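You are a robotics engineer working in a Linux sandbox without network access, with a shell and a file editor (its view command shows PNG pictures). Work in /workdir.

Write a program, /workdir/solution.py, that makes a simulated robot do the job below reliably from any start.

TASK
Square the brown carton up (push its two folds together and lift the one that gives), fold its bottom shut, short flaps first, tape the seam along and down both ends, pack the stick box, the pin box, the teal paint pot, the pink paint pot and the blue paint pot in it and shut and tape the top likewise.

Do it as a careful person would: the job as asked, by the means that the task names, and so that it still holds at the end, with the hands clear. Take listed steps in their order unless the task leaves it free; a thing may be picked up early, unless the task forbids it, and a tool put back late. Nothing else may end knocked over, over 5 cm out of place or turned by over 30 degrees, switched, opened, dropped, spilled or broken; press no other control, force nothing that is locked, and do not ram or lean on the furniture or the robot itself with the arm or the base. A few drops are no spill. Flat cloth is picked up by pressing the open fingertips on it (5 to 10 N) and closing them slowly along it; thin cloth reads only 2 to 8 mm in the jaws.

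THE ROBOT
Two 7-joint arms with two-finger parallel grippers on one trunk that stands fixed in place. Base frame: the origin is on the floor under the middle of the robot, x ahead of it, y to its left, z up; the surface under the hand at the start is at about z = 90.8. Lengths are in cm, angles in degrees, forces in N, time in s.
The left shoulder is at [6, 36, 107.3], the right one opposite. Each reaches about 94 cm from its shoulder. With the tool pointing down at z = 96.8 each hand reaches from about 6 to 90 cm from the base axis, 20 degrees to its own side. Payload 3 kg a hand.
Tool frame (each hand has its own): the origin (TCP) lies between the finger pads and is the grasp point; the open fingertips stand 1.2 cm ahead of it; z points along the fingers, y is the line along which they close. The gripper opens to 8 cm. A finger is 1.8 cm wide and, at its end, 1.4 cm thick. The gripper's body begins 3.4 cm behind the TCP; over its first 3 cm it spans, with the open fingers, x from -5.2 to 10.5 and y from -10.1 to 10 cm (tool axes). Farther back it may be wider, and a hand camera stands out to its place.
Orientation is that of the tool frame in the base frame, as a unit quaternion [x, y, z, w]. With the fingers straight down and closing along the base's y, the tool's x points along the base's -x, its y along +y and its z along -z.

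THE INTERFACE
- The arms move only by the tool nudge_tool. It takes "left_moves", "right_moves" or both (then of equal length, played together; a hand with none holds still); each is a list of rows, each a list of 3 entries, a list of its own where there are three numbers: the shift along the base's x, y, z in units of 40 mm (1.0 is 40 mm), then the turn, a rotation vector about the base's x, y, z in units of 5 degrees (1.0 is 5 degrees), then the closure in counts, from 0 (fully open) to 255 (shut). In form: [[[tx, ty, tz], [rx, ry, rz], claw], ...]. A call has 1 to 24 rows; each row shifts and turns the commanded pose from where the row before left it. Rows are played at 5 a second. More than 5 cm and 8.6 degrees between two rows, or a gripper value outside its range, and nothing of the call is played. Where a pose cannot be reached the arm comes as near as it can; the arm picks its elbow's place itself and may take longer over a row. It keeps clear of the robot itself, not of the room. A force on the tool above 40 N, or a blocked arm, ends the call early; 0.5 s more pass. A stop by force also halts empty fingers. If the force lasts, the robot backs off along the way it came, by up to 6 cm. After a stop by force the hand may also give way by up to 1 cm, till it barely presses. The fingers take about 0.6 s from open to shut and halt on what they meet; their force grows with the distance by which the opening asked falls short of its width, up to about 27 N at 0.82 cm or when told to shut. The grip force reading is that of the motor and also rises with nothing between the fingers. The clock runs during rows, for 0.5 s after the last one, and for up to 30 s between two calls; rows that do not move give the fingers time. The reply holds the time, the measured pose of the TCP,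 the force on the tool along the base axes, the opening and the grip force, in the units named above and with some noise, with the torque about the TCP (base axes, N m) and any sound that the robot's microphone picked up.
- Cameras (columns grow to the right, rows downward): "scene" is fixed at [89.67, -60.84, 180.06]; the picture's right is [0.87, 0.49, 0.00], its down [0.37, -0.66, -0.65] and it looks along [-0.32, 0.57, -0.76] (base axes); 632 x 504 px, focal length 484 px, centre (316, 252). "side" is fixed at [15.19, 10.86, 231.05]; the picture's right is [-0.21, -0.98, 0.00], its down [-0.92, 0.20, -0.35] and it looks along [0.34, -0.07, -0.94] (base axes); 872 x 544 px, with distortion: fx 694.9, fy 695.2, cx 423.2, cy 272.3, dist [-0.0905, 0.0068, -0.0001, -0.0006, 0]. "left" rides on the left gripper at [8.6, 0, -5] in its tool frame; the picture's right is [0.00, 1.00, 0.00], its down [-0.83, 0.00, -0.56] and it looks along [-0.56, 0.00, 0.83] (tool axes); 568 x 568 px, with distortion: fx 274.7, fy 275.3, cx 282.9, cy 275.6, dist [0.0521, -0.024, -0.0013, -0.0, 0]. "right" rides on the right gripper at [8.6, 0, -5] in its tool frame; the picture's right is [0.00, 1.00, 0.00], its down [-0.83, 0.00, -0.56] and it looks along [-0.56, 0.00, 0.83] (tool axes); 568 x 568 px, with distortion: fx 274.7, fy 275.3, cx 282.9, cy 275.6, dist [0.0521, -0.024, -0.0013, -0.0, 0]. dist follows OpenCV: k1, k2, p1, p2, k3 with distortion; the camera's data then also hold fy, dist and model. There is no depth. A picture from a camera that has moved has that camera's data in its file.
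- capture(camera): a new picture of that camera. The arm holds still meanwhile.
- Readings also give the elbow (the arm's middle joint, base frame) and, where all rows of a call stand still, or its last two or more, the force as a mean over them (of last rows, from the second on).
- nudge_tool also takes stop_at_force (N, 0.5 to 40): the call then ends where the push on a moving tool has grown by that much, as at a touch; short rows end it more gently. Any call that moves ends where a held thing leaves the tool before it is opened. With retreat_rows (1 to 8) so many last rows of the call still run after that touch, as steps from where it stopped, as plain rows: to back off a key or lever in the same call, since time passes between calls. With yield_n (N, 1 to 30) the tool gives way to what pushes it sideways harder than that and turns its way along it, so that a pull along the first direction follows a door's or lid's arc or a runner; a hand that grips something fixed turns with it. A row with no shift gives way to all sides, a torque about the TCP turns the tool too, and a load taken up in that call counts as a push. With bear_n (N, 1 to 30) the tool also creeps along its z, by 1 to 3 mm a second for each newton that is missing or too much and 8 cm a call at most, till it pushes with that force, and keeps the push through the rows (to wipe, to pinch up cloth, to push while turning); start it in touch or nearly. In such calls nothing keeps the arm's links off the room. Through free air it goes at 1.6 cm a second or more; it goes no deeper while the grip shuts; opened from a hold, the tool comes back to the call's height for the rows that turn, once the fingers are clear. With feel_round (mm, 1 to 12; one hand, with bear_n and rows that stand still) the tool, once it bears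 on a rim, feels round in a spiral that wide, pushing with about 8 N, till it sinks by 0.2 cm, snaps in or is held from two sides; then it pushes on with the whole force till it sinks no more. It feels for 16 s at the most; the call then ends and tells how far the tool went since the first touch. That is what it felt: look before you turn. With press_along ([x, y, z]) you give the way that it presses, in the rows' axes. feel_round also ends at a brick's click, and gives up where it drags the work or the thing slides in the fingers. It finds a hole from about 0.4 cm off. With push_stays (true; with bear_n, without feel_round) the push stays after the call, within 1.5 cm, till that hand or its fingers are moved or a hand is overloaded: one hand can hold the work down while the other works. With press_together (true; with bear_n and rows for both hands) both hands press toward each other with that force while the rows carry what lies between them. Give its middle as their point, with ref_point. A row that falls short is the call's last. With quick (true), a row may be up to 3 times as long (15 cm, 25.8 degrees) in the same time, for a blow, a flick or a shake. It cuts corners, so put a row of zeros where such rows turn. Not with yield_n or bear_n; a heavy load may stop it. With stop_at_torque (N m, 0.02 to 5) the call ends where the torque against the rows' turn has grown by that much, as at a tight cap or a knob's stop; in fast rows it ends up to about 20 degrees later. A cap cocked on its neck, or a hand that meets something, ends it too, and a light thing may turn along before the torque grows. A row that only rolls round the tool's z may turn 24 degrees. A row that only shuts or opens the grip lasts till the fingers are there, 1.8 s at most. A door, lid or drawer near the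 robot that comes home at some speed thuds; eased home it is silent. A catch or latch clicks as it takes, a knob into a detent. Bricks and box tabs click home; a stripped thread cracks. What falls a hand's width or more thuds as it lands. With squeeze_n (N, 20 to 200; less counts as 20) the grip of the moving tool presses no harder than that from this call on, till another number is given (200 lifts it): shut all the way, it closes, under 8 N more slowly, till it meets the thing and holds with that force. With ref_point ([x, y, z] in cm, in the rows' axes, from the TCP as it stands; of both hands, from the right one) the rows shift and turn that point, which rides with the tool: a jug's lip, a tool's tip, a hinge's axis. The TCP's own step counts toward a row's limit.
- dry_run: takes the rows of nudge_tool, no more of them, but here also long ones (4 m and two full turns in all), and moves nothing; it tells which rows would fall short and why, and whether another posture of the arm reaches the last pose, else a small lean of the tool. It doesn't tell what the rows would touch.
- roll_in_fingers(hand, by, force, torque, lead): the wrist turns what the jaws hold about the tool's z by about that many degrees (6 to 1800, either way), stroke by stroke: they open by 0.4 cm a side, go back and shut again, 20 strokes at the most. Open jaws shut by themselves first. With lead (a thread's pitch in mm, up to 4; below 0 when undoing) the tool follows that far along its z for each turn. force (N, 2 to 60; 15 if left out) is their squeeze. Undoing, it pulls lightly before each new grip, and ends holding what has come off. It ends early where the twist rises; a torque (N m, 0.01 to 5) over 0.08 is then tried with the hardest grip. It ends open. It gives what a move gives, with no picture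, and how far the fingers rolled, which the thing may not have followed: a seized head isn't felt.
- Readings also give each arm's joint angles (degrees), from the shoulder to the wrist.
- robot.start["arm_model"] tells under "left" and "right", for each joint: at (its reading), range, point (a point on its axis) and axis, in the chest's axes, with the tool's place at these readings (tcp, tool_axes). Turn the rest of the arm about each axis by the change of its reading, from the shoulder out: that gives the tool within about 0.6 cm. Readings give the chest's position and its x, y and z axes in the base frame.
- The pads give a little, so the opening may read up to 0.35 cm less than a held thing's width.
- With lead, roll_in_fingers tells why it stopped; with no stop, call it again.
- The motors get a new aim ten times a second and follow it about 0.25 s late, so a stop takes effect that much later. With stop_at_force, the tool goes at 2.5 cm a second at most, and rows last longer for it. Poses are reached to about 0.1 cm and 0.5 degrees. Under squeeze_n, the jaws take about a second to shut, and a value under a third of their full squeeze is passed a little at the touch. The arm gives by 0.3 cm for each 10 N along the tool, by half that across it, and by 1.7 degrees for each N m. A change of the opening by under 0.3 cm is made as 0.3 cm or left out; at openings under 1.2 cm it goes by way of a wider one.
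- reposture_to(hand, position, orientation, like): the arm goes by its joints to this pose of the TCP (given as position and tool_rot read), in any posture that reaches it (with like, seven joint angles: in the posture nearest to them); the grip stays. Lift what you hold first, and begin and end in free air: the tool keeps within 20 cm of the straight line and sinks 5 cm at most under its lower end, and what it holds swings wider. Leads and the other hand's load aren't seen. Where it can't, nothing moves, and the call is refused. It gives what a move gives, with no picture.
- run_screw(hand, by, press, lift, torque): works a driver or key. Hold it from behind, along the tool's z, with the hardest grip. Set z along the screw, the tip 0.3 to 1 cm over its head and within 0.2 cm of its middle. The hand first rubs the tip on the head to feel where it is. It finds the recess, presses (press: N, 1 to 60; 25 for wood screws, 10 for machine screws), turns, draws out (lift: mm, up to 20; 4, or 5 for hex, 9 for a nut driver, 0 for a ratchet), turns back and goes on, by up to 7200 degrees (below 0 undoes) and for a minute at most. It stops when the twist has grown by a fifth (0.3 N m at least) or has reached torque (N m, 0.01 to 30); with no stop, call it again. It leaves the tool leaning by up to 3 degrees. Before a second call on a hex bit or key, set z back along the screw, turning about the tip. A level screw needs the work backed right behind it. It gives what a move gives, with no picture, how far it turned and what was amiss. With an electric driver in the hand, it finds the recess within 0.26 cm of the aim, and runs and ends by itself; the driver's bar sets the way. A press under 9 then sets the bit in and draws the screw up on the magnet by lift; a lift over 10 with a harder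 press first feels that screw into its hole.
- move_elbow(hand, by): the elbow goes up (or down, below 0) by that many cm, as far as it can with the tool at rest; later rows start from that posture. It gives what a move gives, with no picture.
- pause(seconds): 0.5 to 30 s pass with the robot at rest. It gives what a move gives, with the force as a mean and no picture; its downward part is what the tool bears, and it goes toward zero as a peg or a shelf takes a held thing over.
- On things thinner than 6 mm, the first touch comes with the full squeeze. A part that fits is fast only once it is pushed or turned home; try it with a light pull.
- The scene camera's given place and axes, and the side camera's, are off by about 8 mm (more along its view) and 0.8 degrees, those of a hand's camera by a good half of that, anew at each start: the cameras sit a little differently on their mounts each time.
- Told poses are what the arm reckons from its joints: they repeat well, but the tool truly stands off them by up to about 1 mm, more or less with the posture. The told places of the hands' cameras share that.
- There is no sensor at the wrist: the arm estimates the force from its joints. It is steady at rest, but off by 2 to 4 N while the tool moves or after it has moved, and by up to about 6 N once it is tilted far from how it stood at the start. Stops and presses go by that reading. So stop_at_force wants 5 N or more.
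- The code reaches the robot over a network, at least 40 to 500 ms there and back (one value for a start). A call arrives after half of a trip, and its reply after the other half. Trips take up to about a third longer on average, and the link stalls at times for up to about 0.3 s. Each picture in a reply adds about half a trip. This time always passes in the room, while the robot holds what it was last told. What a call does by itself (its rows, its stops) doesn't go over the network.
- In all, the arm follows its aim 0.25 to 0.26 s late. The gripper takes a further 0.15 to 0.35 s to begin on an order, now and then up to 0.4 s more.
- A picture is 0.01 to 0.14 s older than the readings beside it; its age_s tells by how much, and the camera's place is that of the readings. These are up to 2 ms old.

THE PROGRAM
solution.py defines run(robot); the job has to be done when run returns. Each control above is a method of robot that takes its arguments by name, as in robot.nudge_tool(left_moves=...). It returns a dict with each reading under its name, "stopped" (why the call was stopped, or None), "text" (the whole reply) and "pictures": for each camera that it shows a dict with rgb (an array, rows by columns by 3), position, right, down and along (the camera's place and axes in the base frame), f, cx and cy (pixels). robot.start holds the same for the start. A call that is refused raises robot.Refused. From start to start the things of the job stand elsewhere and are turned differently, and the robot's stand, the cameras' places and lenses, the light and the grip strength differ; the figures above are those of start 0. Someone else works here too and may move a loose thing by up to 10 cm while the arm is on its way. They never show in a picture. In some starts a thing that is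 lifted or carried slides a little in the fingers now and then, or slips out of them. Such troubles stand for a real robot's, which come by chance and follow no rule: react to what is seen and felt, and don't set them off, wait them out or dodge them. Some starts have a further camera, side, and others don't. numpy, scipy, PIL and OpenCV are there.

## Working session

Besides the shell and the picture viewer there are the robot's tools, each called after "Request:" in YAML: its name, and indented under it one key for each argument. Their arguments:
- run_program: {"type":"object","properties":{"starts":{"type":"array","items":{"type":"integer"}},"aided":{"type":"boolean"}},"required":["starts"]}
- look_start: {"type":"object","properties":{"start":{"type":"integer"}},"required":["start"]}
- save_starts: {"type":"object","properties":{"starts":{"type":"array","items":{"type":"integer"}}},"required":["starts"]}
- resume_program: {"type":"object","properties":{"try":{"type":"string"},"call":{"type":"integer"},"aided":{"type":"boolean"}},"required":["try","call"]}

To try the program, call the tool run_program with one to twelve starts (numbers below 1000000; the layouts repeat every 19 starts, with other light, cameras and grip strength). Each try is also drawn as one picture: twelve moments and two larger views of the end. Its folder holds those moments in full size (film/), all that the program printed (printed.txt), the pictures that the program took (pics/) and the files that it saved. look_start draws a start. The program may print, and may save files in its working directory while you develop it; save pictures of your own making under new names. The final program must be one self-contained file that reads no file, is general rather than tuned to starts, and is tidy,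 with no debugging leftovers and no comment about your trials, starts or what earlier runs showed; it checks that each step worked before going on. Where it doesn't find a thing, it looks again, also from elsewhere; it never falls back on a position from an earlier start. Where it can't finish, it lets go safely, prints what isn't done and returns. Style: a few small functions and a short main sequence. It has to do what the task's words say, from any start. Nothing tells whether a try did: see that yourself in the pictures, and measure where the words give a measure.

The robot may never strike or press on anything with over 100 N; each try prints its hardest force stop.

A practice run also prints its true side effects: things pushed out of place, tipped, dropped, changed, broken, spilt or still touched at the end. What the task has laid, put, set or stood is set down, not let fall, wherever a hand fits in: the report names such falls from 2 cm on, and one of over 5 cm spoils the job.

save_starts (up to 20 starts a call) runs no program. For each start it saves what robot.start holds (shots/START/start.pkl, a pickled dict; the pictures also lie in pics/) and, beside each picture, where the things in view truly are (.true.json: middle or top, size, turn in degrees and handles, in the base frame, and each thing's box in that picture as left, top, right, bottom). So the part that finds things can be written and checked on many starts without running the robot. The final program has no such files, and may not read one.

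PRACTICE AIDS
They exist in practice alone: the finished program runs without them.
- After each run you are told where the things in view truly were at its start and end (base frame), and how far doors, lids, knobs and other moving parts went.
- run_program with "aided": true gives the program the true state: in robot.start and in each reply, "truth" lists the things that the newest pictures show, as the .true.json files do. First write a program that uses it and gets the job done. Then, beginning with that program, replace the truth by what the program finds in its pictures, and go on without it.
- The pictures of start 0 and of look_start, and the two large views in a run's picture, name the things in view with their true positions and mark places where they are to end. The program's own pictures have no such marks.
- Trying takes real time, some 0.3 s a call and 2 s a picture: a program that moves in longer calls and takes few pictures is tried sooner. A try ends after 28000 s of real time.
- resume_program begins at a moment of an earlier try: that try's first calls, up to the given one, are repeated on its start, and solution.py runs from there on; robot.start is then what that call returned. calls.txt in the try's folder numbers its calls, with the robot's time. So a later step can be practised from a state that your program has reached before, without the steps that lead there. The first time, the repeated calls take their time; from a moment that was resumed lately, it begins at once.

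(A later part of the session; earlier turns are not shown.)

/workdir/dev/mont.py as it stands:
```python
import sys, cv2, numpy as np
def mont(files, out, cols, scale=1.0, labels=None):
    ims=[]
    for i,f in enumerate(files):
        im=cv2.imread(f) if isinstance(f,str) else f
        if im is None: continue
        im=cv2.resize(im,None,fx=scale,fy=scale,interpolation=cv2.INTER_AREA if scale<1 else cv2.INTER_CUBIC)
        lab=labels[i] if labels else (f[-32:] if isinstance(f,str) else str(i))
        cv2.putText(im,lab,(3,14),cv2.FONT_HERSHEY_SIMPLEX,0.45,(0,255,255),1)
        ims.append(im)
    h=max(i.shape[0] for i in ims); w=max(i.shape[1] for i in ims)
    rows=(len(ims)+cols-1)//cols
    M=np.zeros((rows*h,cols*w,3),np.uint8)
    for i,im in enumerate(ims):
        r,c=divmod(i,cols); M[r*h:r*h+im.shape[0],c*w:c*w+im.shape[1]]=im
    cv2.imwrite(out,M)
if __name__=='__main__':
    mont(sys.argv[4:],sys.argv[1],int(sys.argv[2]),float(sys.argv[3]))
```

View /workdir/view/a.png

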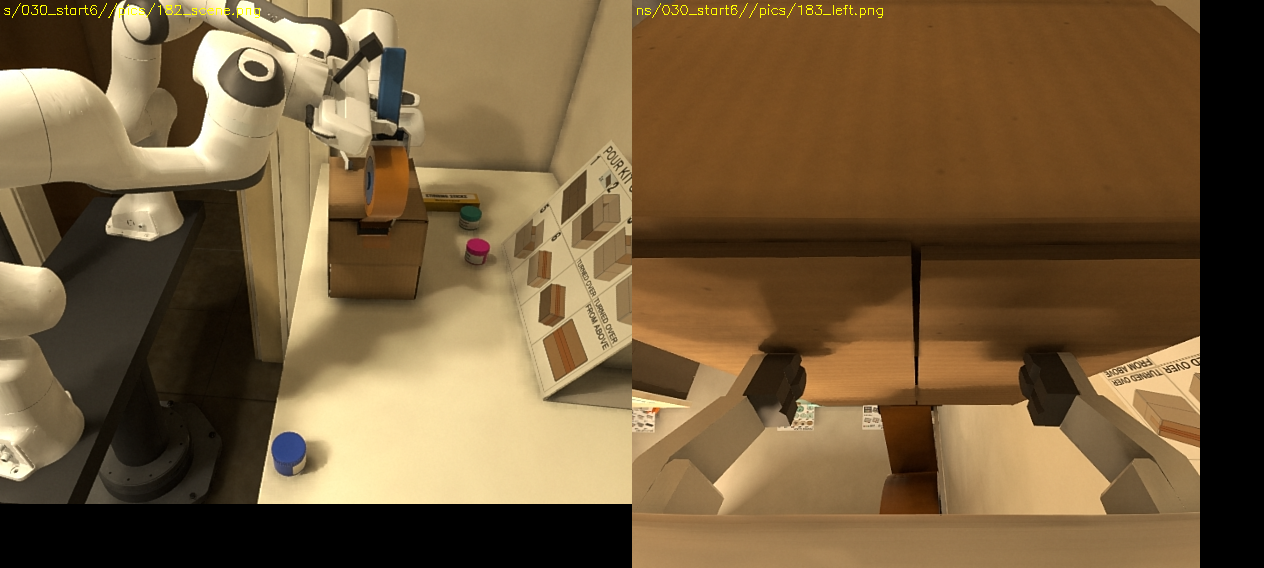

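```bash
cd /workdir; cat dev/lib0.py; echo ------; cat dev/t.py; ls runs | tail -5
```

```text
import numpy as np, cv2, json, time
from scipy.spatial.transform import Rotation as Rot

def unit(v):
    v=np.asarray(v,float); return v/np.linalg.norm(v)
def rot(axis,deg):
    return Rot.from_rotvec(unit(axis)*np.radians(deg)).as_matrix()
X,Y,Z=np.eye(3)
DOWN=np.diag([-1.,1,-1])
def frame(z,x):
    z=unit(z); x=unit(np.asarray(x,float)-z*np.dot(x,z)); return np.column_stack([x,np.cross(z,x),z])

class Rig:
    def __init__(s,robot):
        M.update(robot.start['arm_model']); s.r=robot; s.last=robot.start; s.claw={}; s.cmd={}; s.truth={}
        for h in('left','right'):
            s.cmd[h]=s.pose(h)
            w=s.last[h+'_gripper_width']
            s.claw[h]=255 if s.last[h+'_gripper_force']>5 else int(np.clip(255*(1-w/8),0,255))
        s.take(s.last)
    def take(s,r):
        if 'left_position' in r: s.last=r
        if 'truth' in r: s.fresh=r['truth']
        for t in (r.get('truth') or []): s.truth[t['name']]=t
        return r
    def pose(s,h):
        return np.array(s.last[h+'_position'],float),Rot.from_quat(s.last[h+'_tool_rot']).as_matrix()
    def go(s,left=None,right=None,step=4.0,turn=8.0,**kw):
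        goals={h:g for h,g in(('left',left),('right',right)) if g is not None}
        n=1
        for h,g in goals.items():
            p,R=s.cmd[h]
            n=max(n,np.linalg.norm(g[0]-p)/step,np.degrees(Rot.from_matrix(g[1]@R.T).magnitude())/turn)
        n=int(np.ceil(n)); rows={}
        for h,g in goals.items():
            p,R=s.cmd[h]
            if len(g)>2: s.claw[h]=g[2]
            rows[h]=[[list((g[0]-p)/n/4),list(np.degrees(Rot.from_matrix(g[1]@R.T).as_rotvec())/n/5),s.claw[h]]]*n
            s.cmd[h]=(np.array(g[0],float),g[1])
        for i in range(0,n,24):
            r=s.take(s.r.nudge_tool(**{h+'_moves':v[i:i+24] for h,v in rows.items()},**kw))
            short=[v for k,v in r.items() if 'reach' in k]
            if r['stopped'] or short:
                print('STOP',r['stopped'],short)
                for h in goals: s.cmd[h]=s.pose(h)
                break
        return r
    def snap(s,c):
        return s.take(s.r.capture(camera=c))['pictures'][c]
CAMP=np.array([8.6,0,-5]); CAMR=np.column_stack([[0,1,0],[-0.827,0,-0.562],[-0.562,0,0.827]])
def campose(at,along,dist,down):
    a=unit(along); d=unit(np.asarray(down,float)-a*np.dot(down,a)); C=np.column_stack([np.cross(d,a),d,a])
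    R=Rot.from_matrix(C@CAMR.T).as_matrix(); return np.asarray(at)-a*dist-R@CAMP,R

def show(g,h,tag=''):
    r=g.last; print(tag,h[0],'t',r['time'],'p',r[h+'_position'],'err',np.round(g.pose(h)[0]-g.cmd[h][0],2),'F',r[h+'_contact_force'],'T',r[h+'_torque'],'w',r[h+'_gripper_width'],r[h+'_gripper_force'],'q',[int(a) for a in r[h+'_joint angles']])
def tr(g,tag='',cam=None):
    if cam: g.snap(cam)
    T=g.fresh
    s=' '.join('%s=%.0f'%(''.join(w[0] for w in t['name'].split()[2:]),t['now']) for t in sorted(T,key=lambda t:t['name'].split()[::-1]) if 'now' in t and 'carton' in t['name'])
    c=[(t['centre'],t['yaw'],t['tilt']) for t in T if t['name']=='brown carton']
    print(tag,'|',s,c,'FL',g.last['left_contact_force'],'FR',g.last['right_contact_force'])
A=np.array
def grip(g,h,c,n=5,**kw):
    g.claw[h]=c
    return g.take(g.r.nudge_tool(**{h+'_moves':[[[0,0,0],[0,0,0],c]]*n},**kw))
def thing(g,n):
    for t in g.fresh:
        if n in t['name']: print({k:v for k,v in t.items() if k!='box'})
ROLLER=A([18.9,-3.25,0])
def gunpose(p,s,t):
    c,n=np.cos(np.radians(t)),np.sin(np.radians(t))
    gx=-Z*c-s*n; gy=-s*c+Z*n; G=np.column_stack([gx,gy,np.cross(gx,gy)])
    return A(p)-G@ROLLER,G@DOWN

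M={}
def rod(a,t):
    K=np.array([[0,-a[2],a[1]],[a[2],0,-a[0]],[-a[1],a[0],0]]); return np.eye(3)+np.sin(t)*K+(1-np.cos(t))*K@K
def fk(h,q):
    m=M[h]; R=np.eye(3); t=np.array([0,0,107.3]); P=[];Ax=[]
    for a,p,d in zip(np.array(m['axis']),np.array(m['point']),np.radians(np.array(q)-m['at'])):
        a=a/np.linalg.norm(a); P.append(R@p+t); Ax.append(R@a); J=rod(a,d); t=t+R@(p-J@p); R=R@J
    return R@m['tcp']+t,R@np.array(m['tool_axes']).T,np.array(P),np.array(Ax)
def ik(h,q,p,R,it=30,q3=None):
    q=np.array(q,float); lo,hi=np.array(M[h]['range']).T; lo=lo.copy(); lo[3]=25
    for _ in range(it):
        t,T,P,A=fk(h,q); J=np.vstack([np.cross(A,t-P).T,20*A.T]); e=np.r_[p-t,20*Rot.from_matrix(R@T.T).as_rotvec()]
        if q3 is not None: J=np.vstack([J,[0,0,20,0,0,0,0]]); e=np.r_[e,20*np.radians(q3-q[2])]
        if np.linalg.norm(e)<0.02: break
        d=np.degrees(J.T@np.linalg.solve(J@J.T+np.eye(len(e)),e)); q=np.clip(q+d*min(1,15/abs(d).max()),lo,hi)
    return q,np.linalg.norm(e)

def sim(h,q,poses,n=8,pr=True):
    q=np.array(q,float); p0,R0=poses[0]
    for p,R in poses:
        for s in np.arange(1,n+1)/n:
            q,e=ik(h,q,p0+(p-p0)*s,Rot.from_rotvec(Rot.from_matrix(R@R0.T).as_rotvec()*s).as_matrix()@R0)
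        p0,R0=p,R; P=fk(h,q)[2]
        if pr: print(h[0],q.astype(int),'err %.1f'%e,'elbow',P[3].astype(int),'wrist',P[5].astype(int))
    return q
def solve(h,pose,q3=0,near=None):
    best=None
    for q5 in (0,-100,100):
        for q7 in (-150,-40,70):
            q,e=ik(h,[20,10,q3,100,q5,90,q7],*pose,it=60,q3=q3)
            c=e*1000+(abs(q[4])+abs(q[6]+45)*.2+max(0,10-q[5])*10 if near is None else abs(q-near).sum())
            if best is None or c<best[0]: best=(c,q,e)
    return best[1],best[2]
def repo(g,h,pose,q3=0,near=None):
    q,e=solve(h,pose,q3,near)
    if e>.1: print('IK err',e)
    r=g.take(g.r.reposture_to(hand=h,position=list(map(float,pose[0])),orientation=list(Rot.from_matrix(pose[1]).as_quat()),like=list(q)))
    g.cmd[h]=(A(pose[0],float),pose[1])
    if r['stopped']: print('STOP',r['stopped']); g.cmd[h]=g.pose(h)
    show(g,h,'repo '+str(q.astype(int)))

class Site:
    def __init__(s,o,yaw): s.o=A(o,float); s.yaw=yaw; s.R=rot(Z,yaw)
    def __call__(s,p,R,*c,tip=(0,0,0)): return (s.o+s.R@(A(p,float)-R@A(tip,float)),s.R@R)+c
    def loc(s,p): return s.R.T@(A(p)-s.o)
def T_(g,n): return [t for t in g.fresh if t['name']==n][0]
sin=lambda a:np.sin(np.radians(a)); cos=lambda a:np.cos(np.radians(a))
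def path(g,left=None,right=None,step=4.0,turn=8.0,**kw):
    ways={h:w for h,w in(('left',left),('right',right)) if w is not None}
    rows={h:[] for h in ways}
    for i in range(len(list(ways.values())[0])):
        n=1
        for h,w in ways.items():
            p,R=g.cmd[h]; n=max(n,np.linalg.norm(w[i][0]-p)/step,np.degrees(Rot.from_matrix(w[i][1]@R.T).magnitude())/turn)
        n=int(np.ceil(n-1e-6))
        for h,w in ways.items():
            p,R=g.cmd[h]
            if len(w[i])>2: g.claw[h]=w[i][2]
            rows[h]+=[[list((w[i][0]-p)/n/4),list(np.degrees(Rot.from_matrix(w[i][1]@R.T).as_rotvec())/n/5),g.claw[h]]]*n
            g.cmd[h]=(A(w[i][0],float),w[i][1])
    for i in range(0,len(rows[h]),24):
        r=g.take(g.r.nudge_tool(**{h+'_moves':v[i:i+24] for h,v in rows.items()},**kw))
        short=[v for k,v in r.items() if 'reach' in k]
        if r['stopped'] or short:
            print('STOP',r['stopped'],short)
            for h in ways: g.cmd[h]=g.pose(h)
            break
    return r
def P(g,tag):
    r=g.last; print(tag,r['time'],' '.join('%s=%.0f'%(''.join(w[0] for w in t['name'].split()[2:]),t['now']) for t in sorted(g.fresh,key=lambda t:t['name'].split()[::-1]) if 'now' in t and abs(t['now'])>2 and ('flap' in t['name'] or 'right wall' in t['name'])),*[(t['centre'],t['yaw']) for t in g.fresh if t['name']=='brown carton'],r['left_contact_force'],r['right_contact_force'])
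    if r.get('stopped') and 'limit' in r['stopped']: raise SystemExit
D=frame(-Z,X)
def gunpose(p,s,t,sw=20,gx0=4.4):
    c,n=np.cos(np.radians(t)),np.sin(np.radians(t))
    gx=-Z*c-s*n; gy=-s*c+Z*n; G=np.column_stack([gx,gy,np.cross(gx,gy)])
    return A(p)-G@[23.4-gx0,-3.25,-.1],G@rot(Y,-sw)@DOWN
------
def main(g):
    S=Site([67.2,-2.1,92+18.95],1.5)
    def Gp(y,z,f): return gunpose(S.o+S.R@[0,y,z],S.R@Y,f)
    def Q(tag):
        P(g,tag); ex={k:v for k,v in g.last.items() if not k.startswith(('left','right','chest')) and k not in('text','time','truth','pictures','stopped')}
        if ex: print(ex)
    g.go(right=Gp(-8,4,-20),step=2,turn=4); g.go(right=Gp(-15,4,-35),step=2,turn=4); show(g,'right')
    g.go(right=Gp(-15,-6,-35),step=2); show(g,'right'); Q('near'); thing(g,'gun')
    for y in (-13.8,-13.4,-13,-12.6,-12.2):
        g.go(right=Gp(y,-6,-35),step=.3); Q(y)
    g.snap('scene')
    for z in (-5,-4,-2,0):
        g.go(right=Gp(y,z,-35),step=.4); Q(z)
    g.snap('scene')
    path(g,right=[Gp(-12.3,.5,-35),Gp(-11.5,.5,-35)],step=.4); Q('top')
    for y,f in ((-10,-20),(-8,-10),(-6,-10)):
        g.go(right=Gp(y,.9,f),step=.4,turn=3); Q(y)
    g.snap('scene'); g.snap('left')
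def run(robot):
    try: main(Rig(robot))
    except SystemExit: pass
026_start6
027_start6
028_start6
029_start6
030_start6
```

```bash
cd /workdir; for f in t_square t_pinch t_short t_long1 t_long2; do echo "#### $f"; cat dev/$f.py; done; cat dev/off.py; cat dev/last.sh; cat dev/lastc.py; cat dev/cam.py
```

```text
#### t_square
def run(robot):
    g=Rig(robot)
    c=T_(g,'brown carton'); S=Site(c['centre'][:2]+[c['foot_top_z'][0]],c['yaw']+90)
    RL=lambda t:rot(X,-t)@rot(Z,-90)@DOWN; RR=lambda t:rot(X,t)@DOWN
    L=lambda y,z,t=5:S([0,y,z+1.8*sin(t)],RL(t),255,tip=[-.9,0,1.23])
    Rr=lambda y,z,t=15:S([0,y,z],RR(t),0,tip=[0,-4,1.23])
    repo(g,'left',L(13,20)[:2],-5)
    path(g,left=[L(13,10),L(12.7,.7)],right=[Rr(-30.5,10),Rr(-30.5,1.5)])
    g.go(left=L(12.7,-.08),right=Rr(-29,.8),step=.3); show(g,'left'); show(g,'right')
    y=-28.4
    for i in range(16):
        y+=.2; g.go(right=Rr(y,.8)); 
        if g.last['left_contact_force'][1]-g.last['right_contact_force'][1]>22: break
    tr(g,'push %.1f'%y)
    for As in ((6,12,17),(21,25),(30,35,40,45),(50,55,60,65),(70,75),(80,85)):
        l=[];r=[]
        for a in As:
            d=17*(cos(2.5)-cos(a))-np.interp(a,[15,50],[0,.7]); s=max(0,d-3)*.5; t=np.clip(a-45,5,32)
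            l+=[L(12.7-s,-.08+.3*(a>45),t)]; r+=[Rr(y+d-s,.8+17*(sin(a)-sin(2)))]
        path(g,left=l,right=r,step=.6); tr(g,a)
    show(g,'left'); show(g,'right')
    y,z=y+d-s,.8+17*(sin(a)-sin(2))
    for t in (6,3,1,0,-1):
        g.go(right=Rr(y,z,t),turn=2); tr(g,t); show(g,'right')
    g.snap('scene'); g.snap('right')
    g.go(left=L(12.7-s+3,3,32),step=1); tr(g,'off')
#### t_pinch
def run(robot):
    g=Rig(robot)
    g.cmd['right']=(A([71.6,-18.08,110.3]),rot(X,-1)@DOWN)
    S=Site([71.5,-10.2,92],0)
    H=frame(X,Z)
    g.go(left=(A([62,14,116]),g.cmd['left'][1]))
    repo(g,'left',S([-20,14,20],H),0,near=[43,1,0,147,-132,67,-22])
    path(g,left=[S([-17,12.2,10],H,60),S([-11,12.2,10],H)],step=2); g.snap('left')
    grip(g,'left',255); show(g,'left'); tr(g,'pinch')
    path(g,right=[(g.cmd['right'][0]+[0,-1,3],DOWN),(A([62,-25,118]),DOWN)],step=2); tr(g,'right off')
    repo(g,'right',S([-20,-14,20],H),0,near=[33,-5,0,155,-142,65,-17])
    path(g,right=[S([-17,-12.2,10],H,60),S([-11,-12.2,10],H)],step=2); g.snap('right')
    grip(g,'right',255); show(g,'right'); tr(g,'pinch'); g.snap('scene')
#### t_short
def run(robot):
    g=Rig(robot)
    S=Site([71.5,-10.2,92],0)
    H=frame(X,Z); D=frame(-Z,X)
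    def P(tag):
        r=g.last; print(tag,r['time'],[t['now'] for n in('left bottom flap','right bottom flap','back bottom flap','right wall') for t in g.fresh if n in t['name']],T_(g,'brown carton')['centre'],T_(g,'brown carton')['yaw'],r['left_contact_force'],r['right_contact_force'])
    def hold(f,x,y,up,d=0):
        R=rot(Y,f); c=A([x,y,13.55*sin(f)+8.85*cos(f)+up])
        return [S(c+R@[-11,s*(12*cos(d)+.2),1.15+s*12*sin(d)],R@H) for s in(1,-1)]
    def both(L,**kw): path(g,left=[a[0] for a in L],right=[a[1] for a in L],**kw)
    both([hold(0,0,0,2)],step=1)
    both([hold(f,-f/60*6,f/60*8,2+f/60*5) for f in range(10,61,10)],step=2,turn=5)
    both([hold(60,-6,8,7,d) for d in range(9,46,6)],step=1.5); P('over')
    both([hold(60,-6,8,7,d) for d in range(36,-1,-6)],step=1.5)
    both([hold(89,-4,8,1)],step=2,turn=5)
    both([hold(89,-4,8,-.2)],step=.3); P('down')
    path(g,left=[g.cmd['left']+(0,)]*6,right=[g.cmd['right']+(0,)]*6); P('open')
    a,b=[A(T_(g,'brown carton %s bottom flap'%n)['centre']) for n in('left','right')]
    S=Site([*(a+b)[:2]/2,92],np.degrees(np.arctan2(b[0]-a[0],a[1]-b[1]))); print(S.o,S.yaw)
    def end(y,z,t=15): return [S([0,s*y,18.25+z],rot(X,-s*t)@D,0,tip=[0,s*4.7,.5]) for s in(1,-1)]
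    def arc(a): r=np.interp(a,[30,70],[6,4]); return end(12-r*sin(a)+1.2*cos(a),r*cos(a)+1.2*sin(a))
    both([end(7.5,11,0),end(15,11),end(15,6)]); P('ready')
    for a in (0,15,30,45,60,75,85,95,105,115,125,135):
        both([arc(a)],step=.5); P(a)
        if g.last['left_contact_force'][2]>25: break
    for a in range(a-10,50,-10):
        both([arc(a)],step=.5); P(a)
    both([end(15,11)]); P('off'); g.snap('right'); g.snap('left')
#### t_long1
def main(g):
    S=Site([67.1,-2.35,92+18.6],1.6)
    L=lambda x,z:S([x,0,z],rot(Y,-30)@D,0,tip=[-.9,0,1.2])
    def B(s,a,y,c): 
        R=rot(Y,-s*a); return S(A([s*8.5,y,0])+R@[s*.175,0,7],R@frame(Y,Z),c)
    repo(g,'right',B(1,0,-17,0)[:2],0,near=[0,30,0,80,90,90,-45])
    g.go(left=L(1,11)); g.go(left=L(1,4),step=2); P(g,'in')
    g.go(left=L(1,-.5),step=.7); P(g,'held')
    g.go(right=B(1,0,-9.7,100),step=1.5); g.snap('right'); grip(g,'right',255); show(g,'right')
    for As in((5,10),(15,20),(25,30),(35,40,45)):
        path(g,right=[B(1,a,-9.7,255) for a in As],turn=3); P(g,As[-1]); print(g.last['right_torque'],g.last['right_gripper_width'])
    g.snap('right')
    path(g,left=[L(0,8),L(-4,16)],step=1); P(g,'out')
    for As in((50,55),(60,65),(70,)):
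        path(g,right=[B(1,a,-9.7,255) for a in As],turn=3); P(g,As[-1]); print(g.last['right_torque'],g.last['right_gripper_width'])
    g.snap('right'); show(g,'right')
def run(robot):
    try: main(Rig(robot))
    except SystemExit: pass
#### t_long2
def main(g):
    S=Site([67.1,-2.35,92+18.6],1.6)
    def B(s,a,y,c): 
        R=rot(Y,-s*a); return S(A([s*8.5,y,0])+R@[s*.175,0,7],R@frame(Y,Z),c)
    def arc(a,r=5.5,o=1.25): return 8.5-r*sin(a)+o*cos(a),r*cos(a)+o*sin(a)
    path(g,right=[B(1,a,-9.7,255) for a in (50,55,63,55,45,35,28)],turn=3)
    grip(g,'right',170); P(g,'open'); g.go(right=B(1,28,-17,170),step=1.5); P(g,'out')
    RL=rot(X,-25)@frame(-Z,Y); L=lambda x,z,y=6:S([x,y,z],RL,0,tip=[0,4.7,.5]); C=lambda x,z,y=1:S([x,y,z],rot(Y,-10)@RL,255,tip=[0,.7,.5])
    repo(g,'left',C(3,13,6)[:2],-8)
    g.go(right=B(-1,0,-17,60)); g.go(right=B(-1,0,-9.7,100),step=1.5); grip(g,'right',255); P(g,'near')
    path(g,left=[C(9,11),C(*arc(15,6.5))],step=1.5); P(g,15)
    for As in ((30,45),(60,75),(90,95)):
        path(g,left=[C(*arc(a,np.interp(a,[45,90],[6.5,5.5]))) for a in As],step=.7); P(g,As[-1])
    path(g,left=[C(*arc(a)) for a in (75,55,35)]+[C(5,11,5)],step=1.5); P(g,'up')
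    for As in((10,20,30),(40,48,55,61)):
        path(g,right=[B(-1,a,-9.7,255) for a in As],turn=3); P(g,As[-1])
    path(g,left=[L(7,11),L(*arc(35)),L(*arc(48)),L(4.7,3.6)],step=1); P(g,'on')
    grip(g,'right',215); P(g,'open'); g.go(right=B(-1,61,-17,215),step=1.5); P(g,'out')
    for z in (2,1.2,.9,.6):
        g.go(left=L(4.7,z),step=.5); P(g,z)
    g.go(right=campose(S.o+[0,-8,0],[0.1,1,-1],22,[0,0,-1])); g.snap('right'); show(g,'left'); print(g.cmd['left'][0])
    G=rot(Z,8); o=A([67.9,-50.7,94.9]); p=o+G@[4.5,0,0]
    repo(g,'right',(p+15*Z,G@DOWN))
    g.go(right=(p+8*Z,G@DOWN,80)); g.go(right=(p,G@DOWN),step=2)
    grip(g,'right',255); g.go(right=(p+20*Z,G@DOWN),step=1.5); g.snap('left'); show(g,'right')
def run(robot):
    try: main(Rig(robot))
    except SystemExit: pass
import sys,pickle; sys.path.insert(0,'/workdir/dev')
from lib0 import *
M.update(pickle.load(open('/workdir/shots/6/start.pkl','rb'))['arm_model'])
# usage: last.sh N cols scale [cam]
d=$(ls -d /workdir/runs/*/ | tail -1); python3 /workdir/dev/mont.py /workdir/view/a.png $2 $3 $(ls $d/pics/*$4.png | tail -$1)
# lastc.py N cols size cam cx cy r [rot]
import sys,glob; sys.path.insert(0,'/workdir/dev')
from cam import *
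a=sys.argv; d=sorted(glob.glob('/workdir/runs/*/'))[-1]
fs=sorted(glob.glob(d+'pics/*'+a[4]+'.png'))[-int(a[1]):]
ims=[crop(f,int(a[5]),int(a[6]),int(a[7]),int(a[3]),.8,False) for f in fs]
if len(a)>8: ims=[cv2.rotate(i,cv2.ROTATE_180) for i in ims]
mont(ims,'/workdir/view/a.png',int(a[2]),labels=[f.split('/')[-1] for f in fs])
import json,cv2,numpy as np,sys
sys.path.insert(0,'/workdir/dev')
from mont import mont
from crop import crop
def load(f):
    f=f.replace('.png',''); p=json.load(open(f+'.json')); p['rgb']=cv2.imread(f+'.png')[:,:,::-1].copy(); return p
def KD(p):
    return np.array([[p['f'],0,p['cx']],[0,p.get('fy',p['f']),p['cy']],[0,0,1]]),np.array(p.get('dist',np.zeros(5)),float)
def axes(p): return np.array([p['right'],p['down'],p['along']],float)
def proj(p,P):
    P=np.asarray(P,float); c=(P-np.array(p['position']))@axes(p).T
    x,y=c[...,0]/c[...,2],c[...,1]/c[...,2]; K,(k1,k2,p1,p2,k3)=KD(p); r=x*x+y*y; s=1+k1*r+k2*r*r
    u=np.stack([K[0,0]*(x*s+2*p1*x*y+p2*(r+2*x*x))+K[0,2],K[1,1]*(y*s+p1*(r+2*y*y)+2*p2*x*y)+K[1,2]],-1)
    return np.where(((c[...,2]>0)&(r<2.6))[...,None],u,-1e4)
def ray(p,uv):
    K,D=KD(p); n=cv2.undistortPoints(np.array([[uv]],float),K,D)[0,0]; d=np.array([*n,1])@axes(p); return d/np.linalg.norm(d)
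def onz(p,uv,z):
    d=ray(p,uv); o=np.array(p['position']); return o+d*(z-o[2])/d[2]
def tri(obs):
    A=0;b=0
    for p,uv in obs:
        d=ray(p,uv); M=np.eye(3)-np.outer(d,d); A=A+M; b=b+M@np.array(p['position'])
    P=np.linalg.solve(A,b); return P,[np.round(np.linalg.norm(proj(p,P)-uv),1) for p,uv in obs]
def rect(p,o,ex,ey,xr,yr,k=20,grid=2):
    xs=np.arange(xr[0],xr[1],1/k); ys=np.arange(yr[1],yr[0],-1/k)
    P=np.array(o)+xs[None,:,None]*np.array(ex)+ys[:,None,None]*np.array(ey)
    u=proj(p,P).astype(np.float32); im=cv2.remap(p['rgb'][:,:,::-1].copy(),u[...,0],u[...,1],cv2.INTER_CUBIC)
    if grid:
        for x in range(int(np.ceil(xr[0]/grid))*grid,int(xr[1]),grid):
            cv2.putText(im,str(x),(int((x-xr[0])*k)-8,im.shape[0]-4),0,0.35,(0,255,0),1)
            for y in range(int(np.ceil(yr[0]/grid))*grid,int(yr[1]),grid):
                cv2.circle(im,(int((x-xr[0])*k),int((yr[1]-y)*k)),1,(0,255,0),-1); cv2.putText(im,str(y),(2,int((yr[1]-y)*k)+4),0,0.35,(0,255,0),1)
    return im
```

```bash
cd /workdir; cat runs/030_start6/printed.txt; ls runs/030_start6 runs/030_start6/pics runs/030_start6/film; tail -30 runs/030_start6/calls.txt | cut -c1-200
```

```text
 r t 243.2 p [67.82, -30.56, 128.64] err [-0.03  0.09 -0.01] F [1.0, -2.3, -6.8] T [-0.31, -0.08, -0.08] w 2.21 28.1 q [-89, 53, 108, 120, -108, 24, -81]
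 r t 245.1 p [67.9, -30.66, 118.67] err [ 0.05 -0.01  0.02] F [0.2, -2.2, -5.0] T [-0.17, -0.12, 0.14] w 2.21 27.7 q [-87, 60, 100, 125, -130, 26, -67]
near 245.1 bbf=90 fbf=90 lbf=90 rbf=90 ([58.5, -2.3, 105.6], -88.0) [1.3, -0.6, 15.3] [0.2, -2.2, -5.0]
{'name': 'blue tape gun', 'centre': [68.1, -29.3, 113.6], 'size': [30.7, 12.5, 5.8], 'yaw': 89.0, 'tilt': 91, 'foot_top_z': [97.4, 129.8], 'handles': [[68.0, -33.2, 122.3]]}
-13.8 246.9 bbf=90 fbf=90 lbf=90 rbf=90 ([58.5, -2.3, 105.6], -88.0) [1.4, -0.7, 15.2] [0.2, -2.9, -5.7]
-13.4 248.1 bbf=90 fbf=90 lbf=90 rbf=90 ([58.5, -2.3, 105.6], -88.0) [1.2, -0.7, 15.5] [1.3, -4.0, -6.3]
-13 249.3 bbf=90 fbf=90 lbf=90 rbf=90 ([58.5, -2.3, 105.6], -88.0) [1.0, -0.1, 15.4] [0.9, -7.3, -5.1]
-12.6 250.4 bbf=90 fbf=90 lbf=90 rbf=90 ([58.5, -2.3, 105.6], -88.0) [1.3, -0.3, 15.3] [1.5, -8.3, -6.2]
-12.2 251.6 bbf=90 fbf=90 lbf=90 rbf=90 rw=90 ([58.5, -2.3, 105.6], -88.0) [1.2, -0.2, 15.3] [1.1, -8.0, -5.6]
-5 253.4 bbf=90 fbf=90 lbf=90 rbf=90 ([58.5, -2.3, 105.6], -88.0) [1.2, -0.3, 15.4] [1.7, -6.9, -7.1]
-4 254.8 bbf=90 fbf=90 lbf=90 rbf=90 ([58.5, -2.3, 105.6], -88.0) [1.2, -0.1, 15.3] [1.0, -6.5, -6.8]
-2 256.5 bbf=90 fbf=90 lbf=90 rbf=90 ([58.5, -2.3, 105.6], -88.0) [1.4, -0.4, 15.1] [1.2, -6.2, -6.7]
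{'heard': 'rip'}
0 258.3 bbf=90 fbf=90 lbf=90 rbf=90 ([58.5, -2.3, 105.6], -88.0) [1.3, -0.2, 15.2] [1.5, -5.3, -6.1]
{'heard': 'rip'}
top 260.3 bbf=90 fbf=90 lbf=90 rbf=90 ([58.6, -2.3, 105.6], -88.0) [1.1, 0.5, 15.4] [2.6, -8.3, -4.2]
-10 264.4 bbf=90 fbf=90 lbf=90 rbf=90 ([58.6, -2.2, 105.6], -88.0) [1.2, 0.4, 15.0] [1.7, -8.0, -6.4]
-8 268.0 bbf=90 fbf=90 lbf=90 rbf=90 ([58.6, -2.2, 105.6], -88.0) [0.5, 1.8, 15.4] [2.6, -9.1, -6.6]
-6 270.0 bbf=90 fbf=90 lbf=90 rbf=90 ([58.6, -2.2, 105.6], -88.0) [0.8, 2.1, 15.1] [0.8, -10.4, -5.9]
runs/030_start6:
calls.txt
film
film.png
pics
printed.txt
solution.py

runs/030_start6/film:
00_197s.png
01_209s.png
02_209s.png
03_221s.png
04_234s.png
05_247s.png
06_247s.png
07_252s.png
08_259s.png
09_270s.png
10_270s.png
11_271s.png

runs/030_start6/pics:
172_scene.json
172_scene.png
177_scene.json
177_scene.png
182_scene.json
182_scene.png
183_left.json
183_left.png
114 219.3 s capture
115 220.9 s nudge_tool
116 222.2 s nudge_tool
117 224.0 s nudge_tool
118 225.8 s nudge_tool
119 226.1 s capture
120 228.6 s nudge_tool
121 233.5 s nudge_tool
122 237.1 s nudge_tool
123 239.0 s nudge_tool
124 241.2 s nudge_tool
125 243.2 s nudge_tool
126 245.1 s nudge_tool
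127 246.9 s nudge_tool
128 248.1 s nudge_tool
129 249.3 s nudge_tool
130 250.4 s nudge_tool
131 251.6 s nudge_tool
132 251.9 s capture
133 253.4 s nudge_tool
134 254.8 s nudge_tool
135 256.5 s nudge_tool
136 258.3 s nudge_tool
137 258.6 s capture
138 260.3 s nudge_tool
139 264.4 s nudge_tool
140 268.0 s nudge_tool
141 270.0 s nudge_tool
142 270.2 s capture
143 270.6 s capture
```

```bash
cd /workdir; rm -f view/a.png; python3 dev/mont.py view/a.png 2 1 runs/030_start6/pics/182_scene.png runs/030_start6/pics/183_left.png; python3 -c "
from PIL import Image
print(Image.open('runs/030_start6/film/11_271s.png').size, Image.open('runs/030_start6/film.png').size)"
```

```text
(640, 400) (1280, 1000)
```

View /workdir/view/a.png

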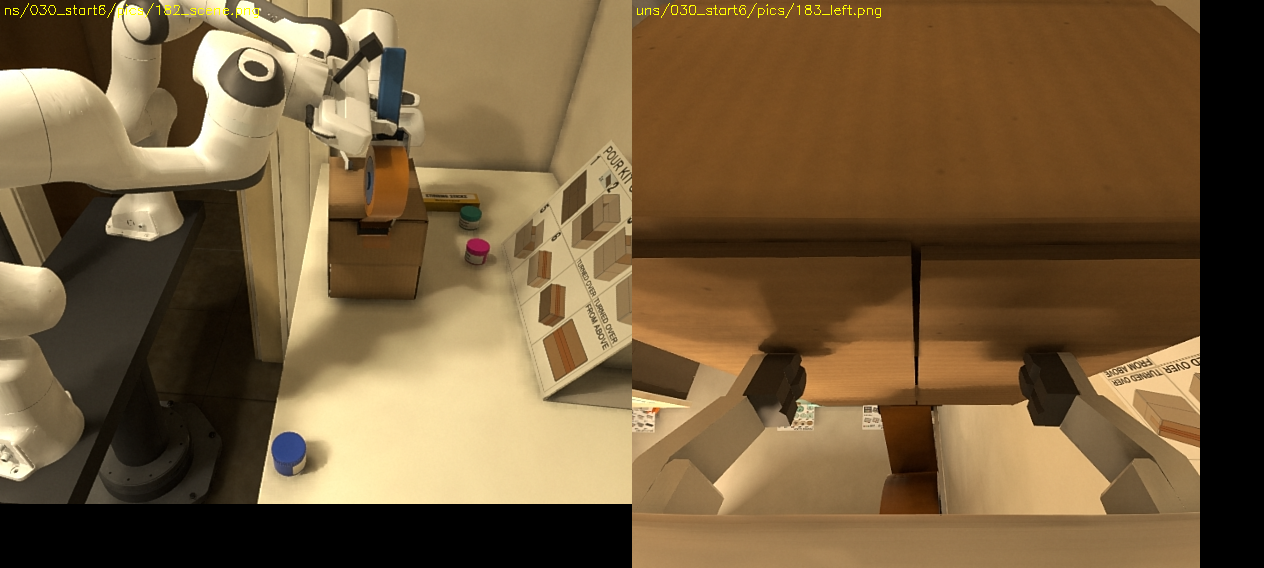

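View /workdir/runs/030_start6/film.png

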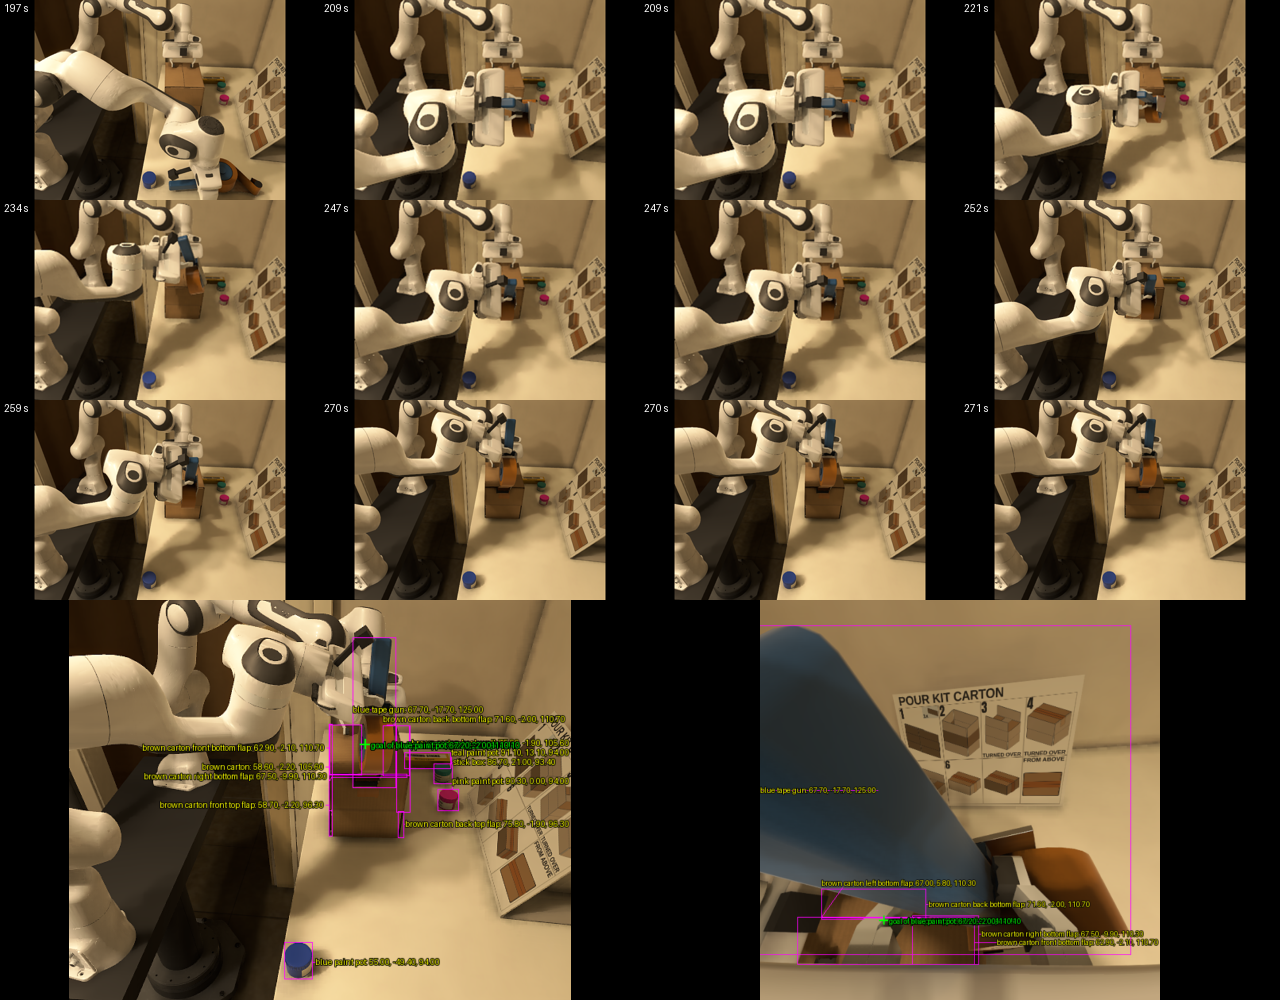

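```bash
cd /workdir; rm -f view/a.png; python3 dev/lastc.py 3 3 500 scene 375 220 85
```

```text
(no output)
```

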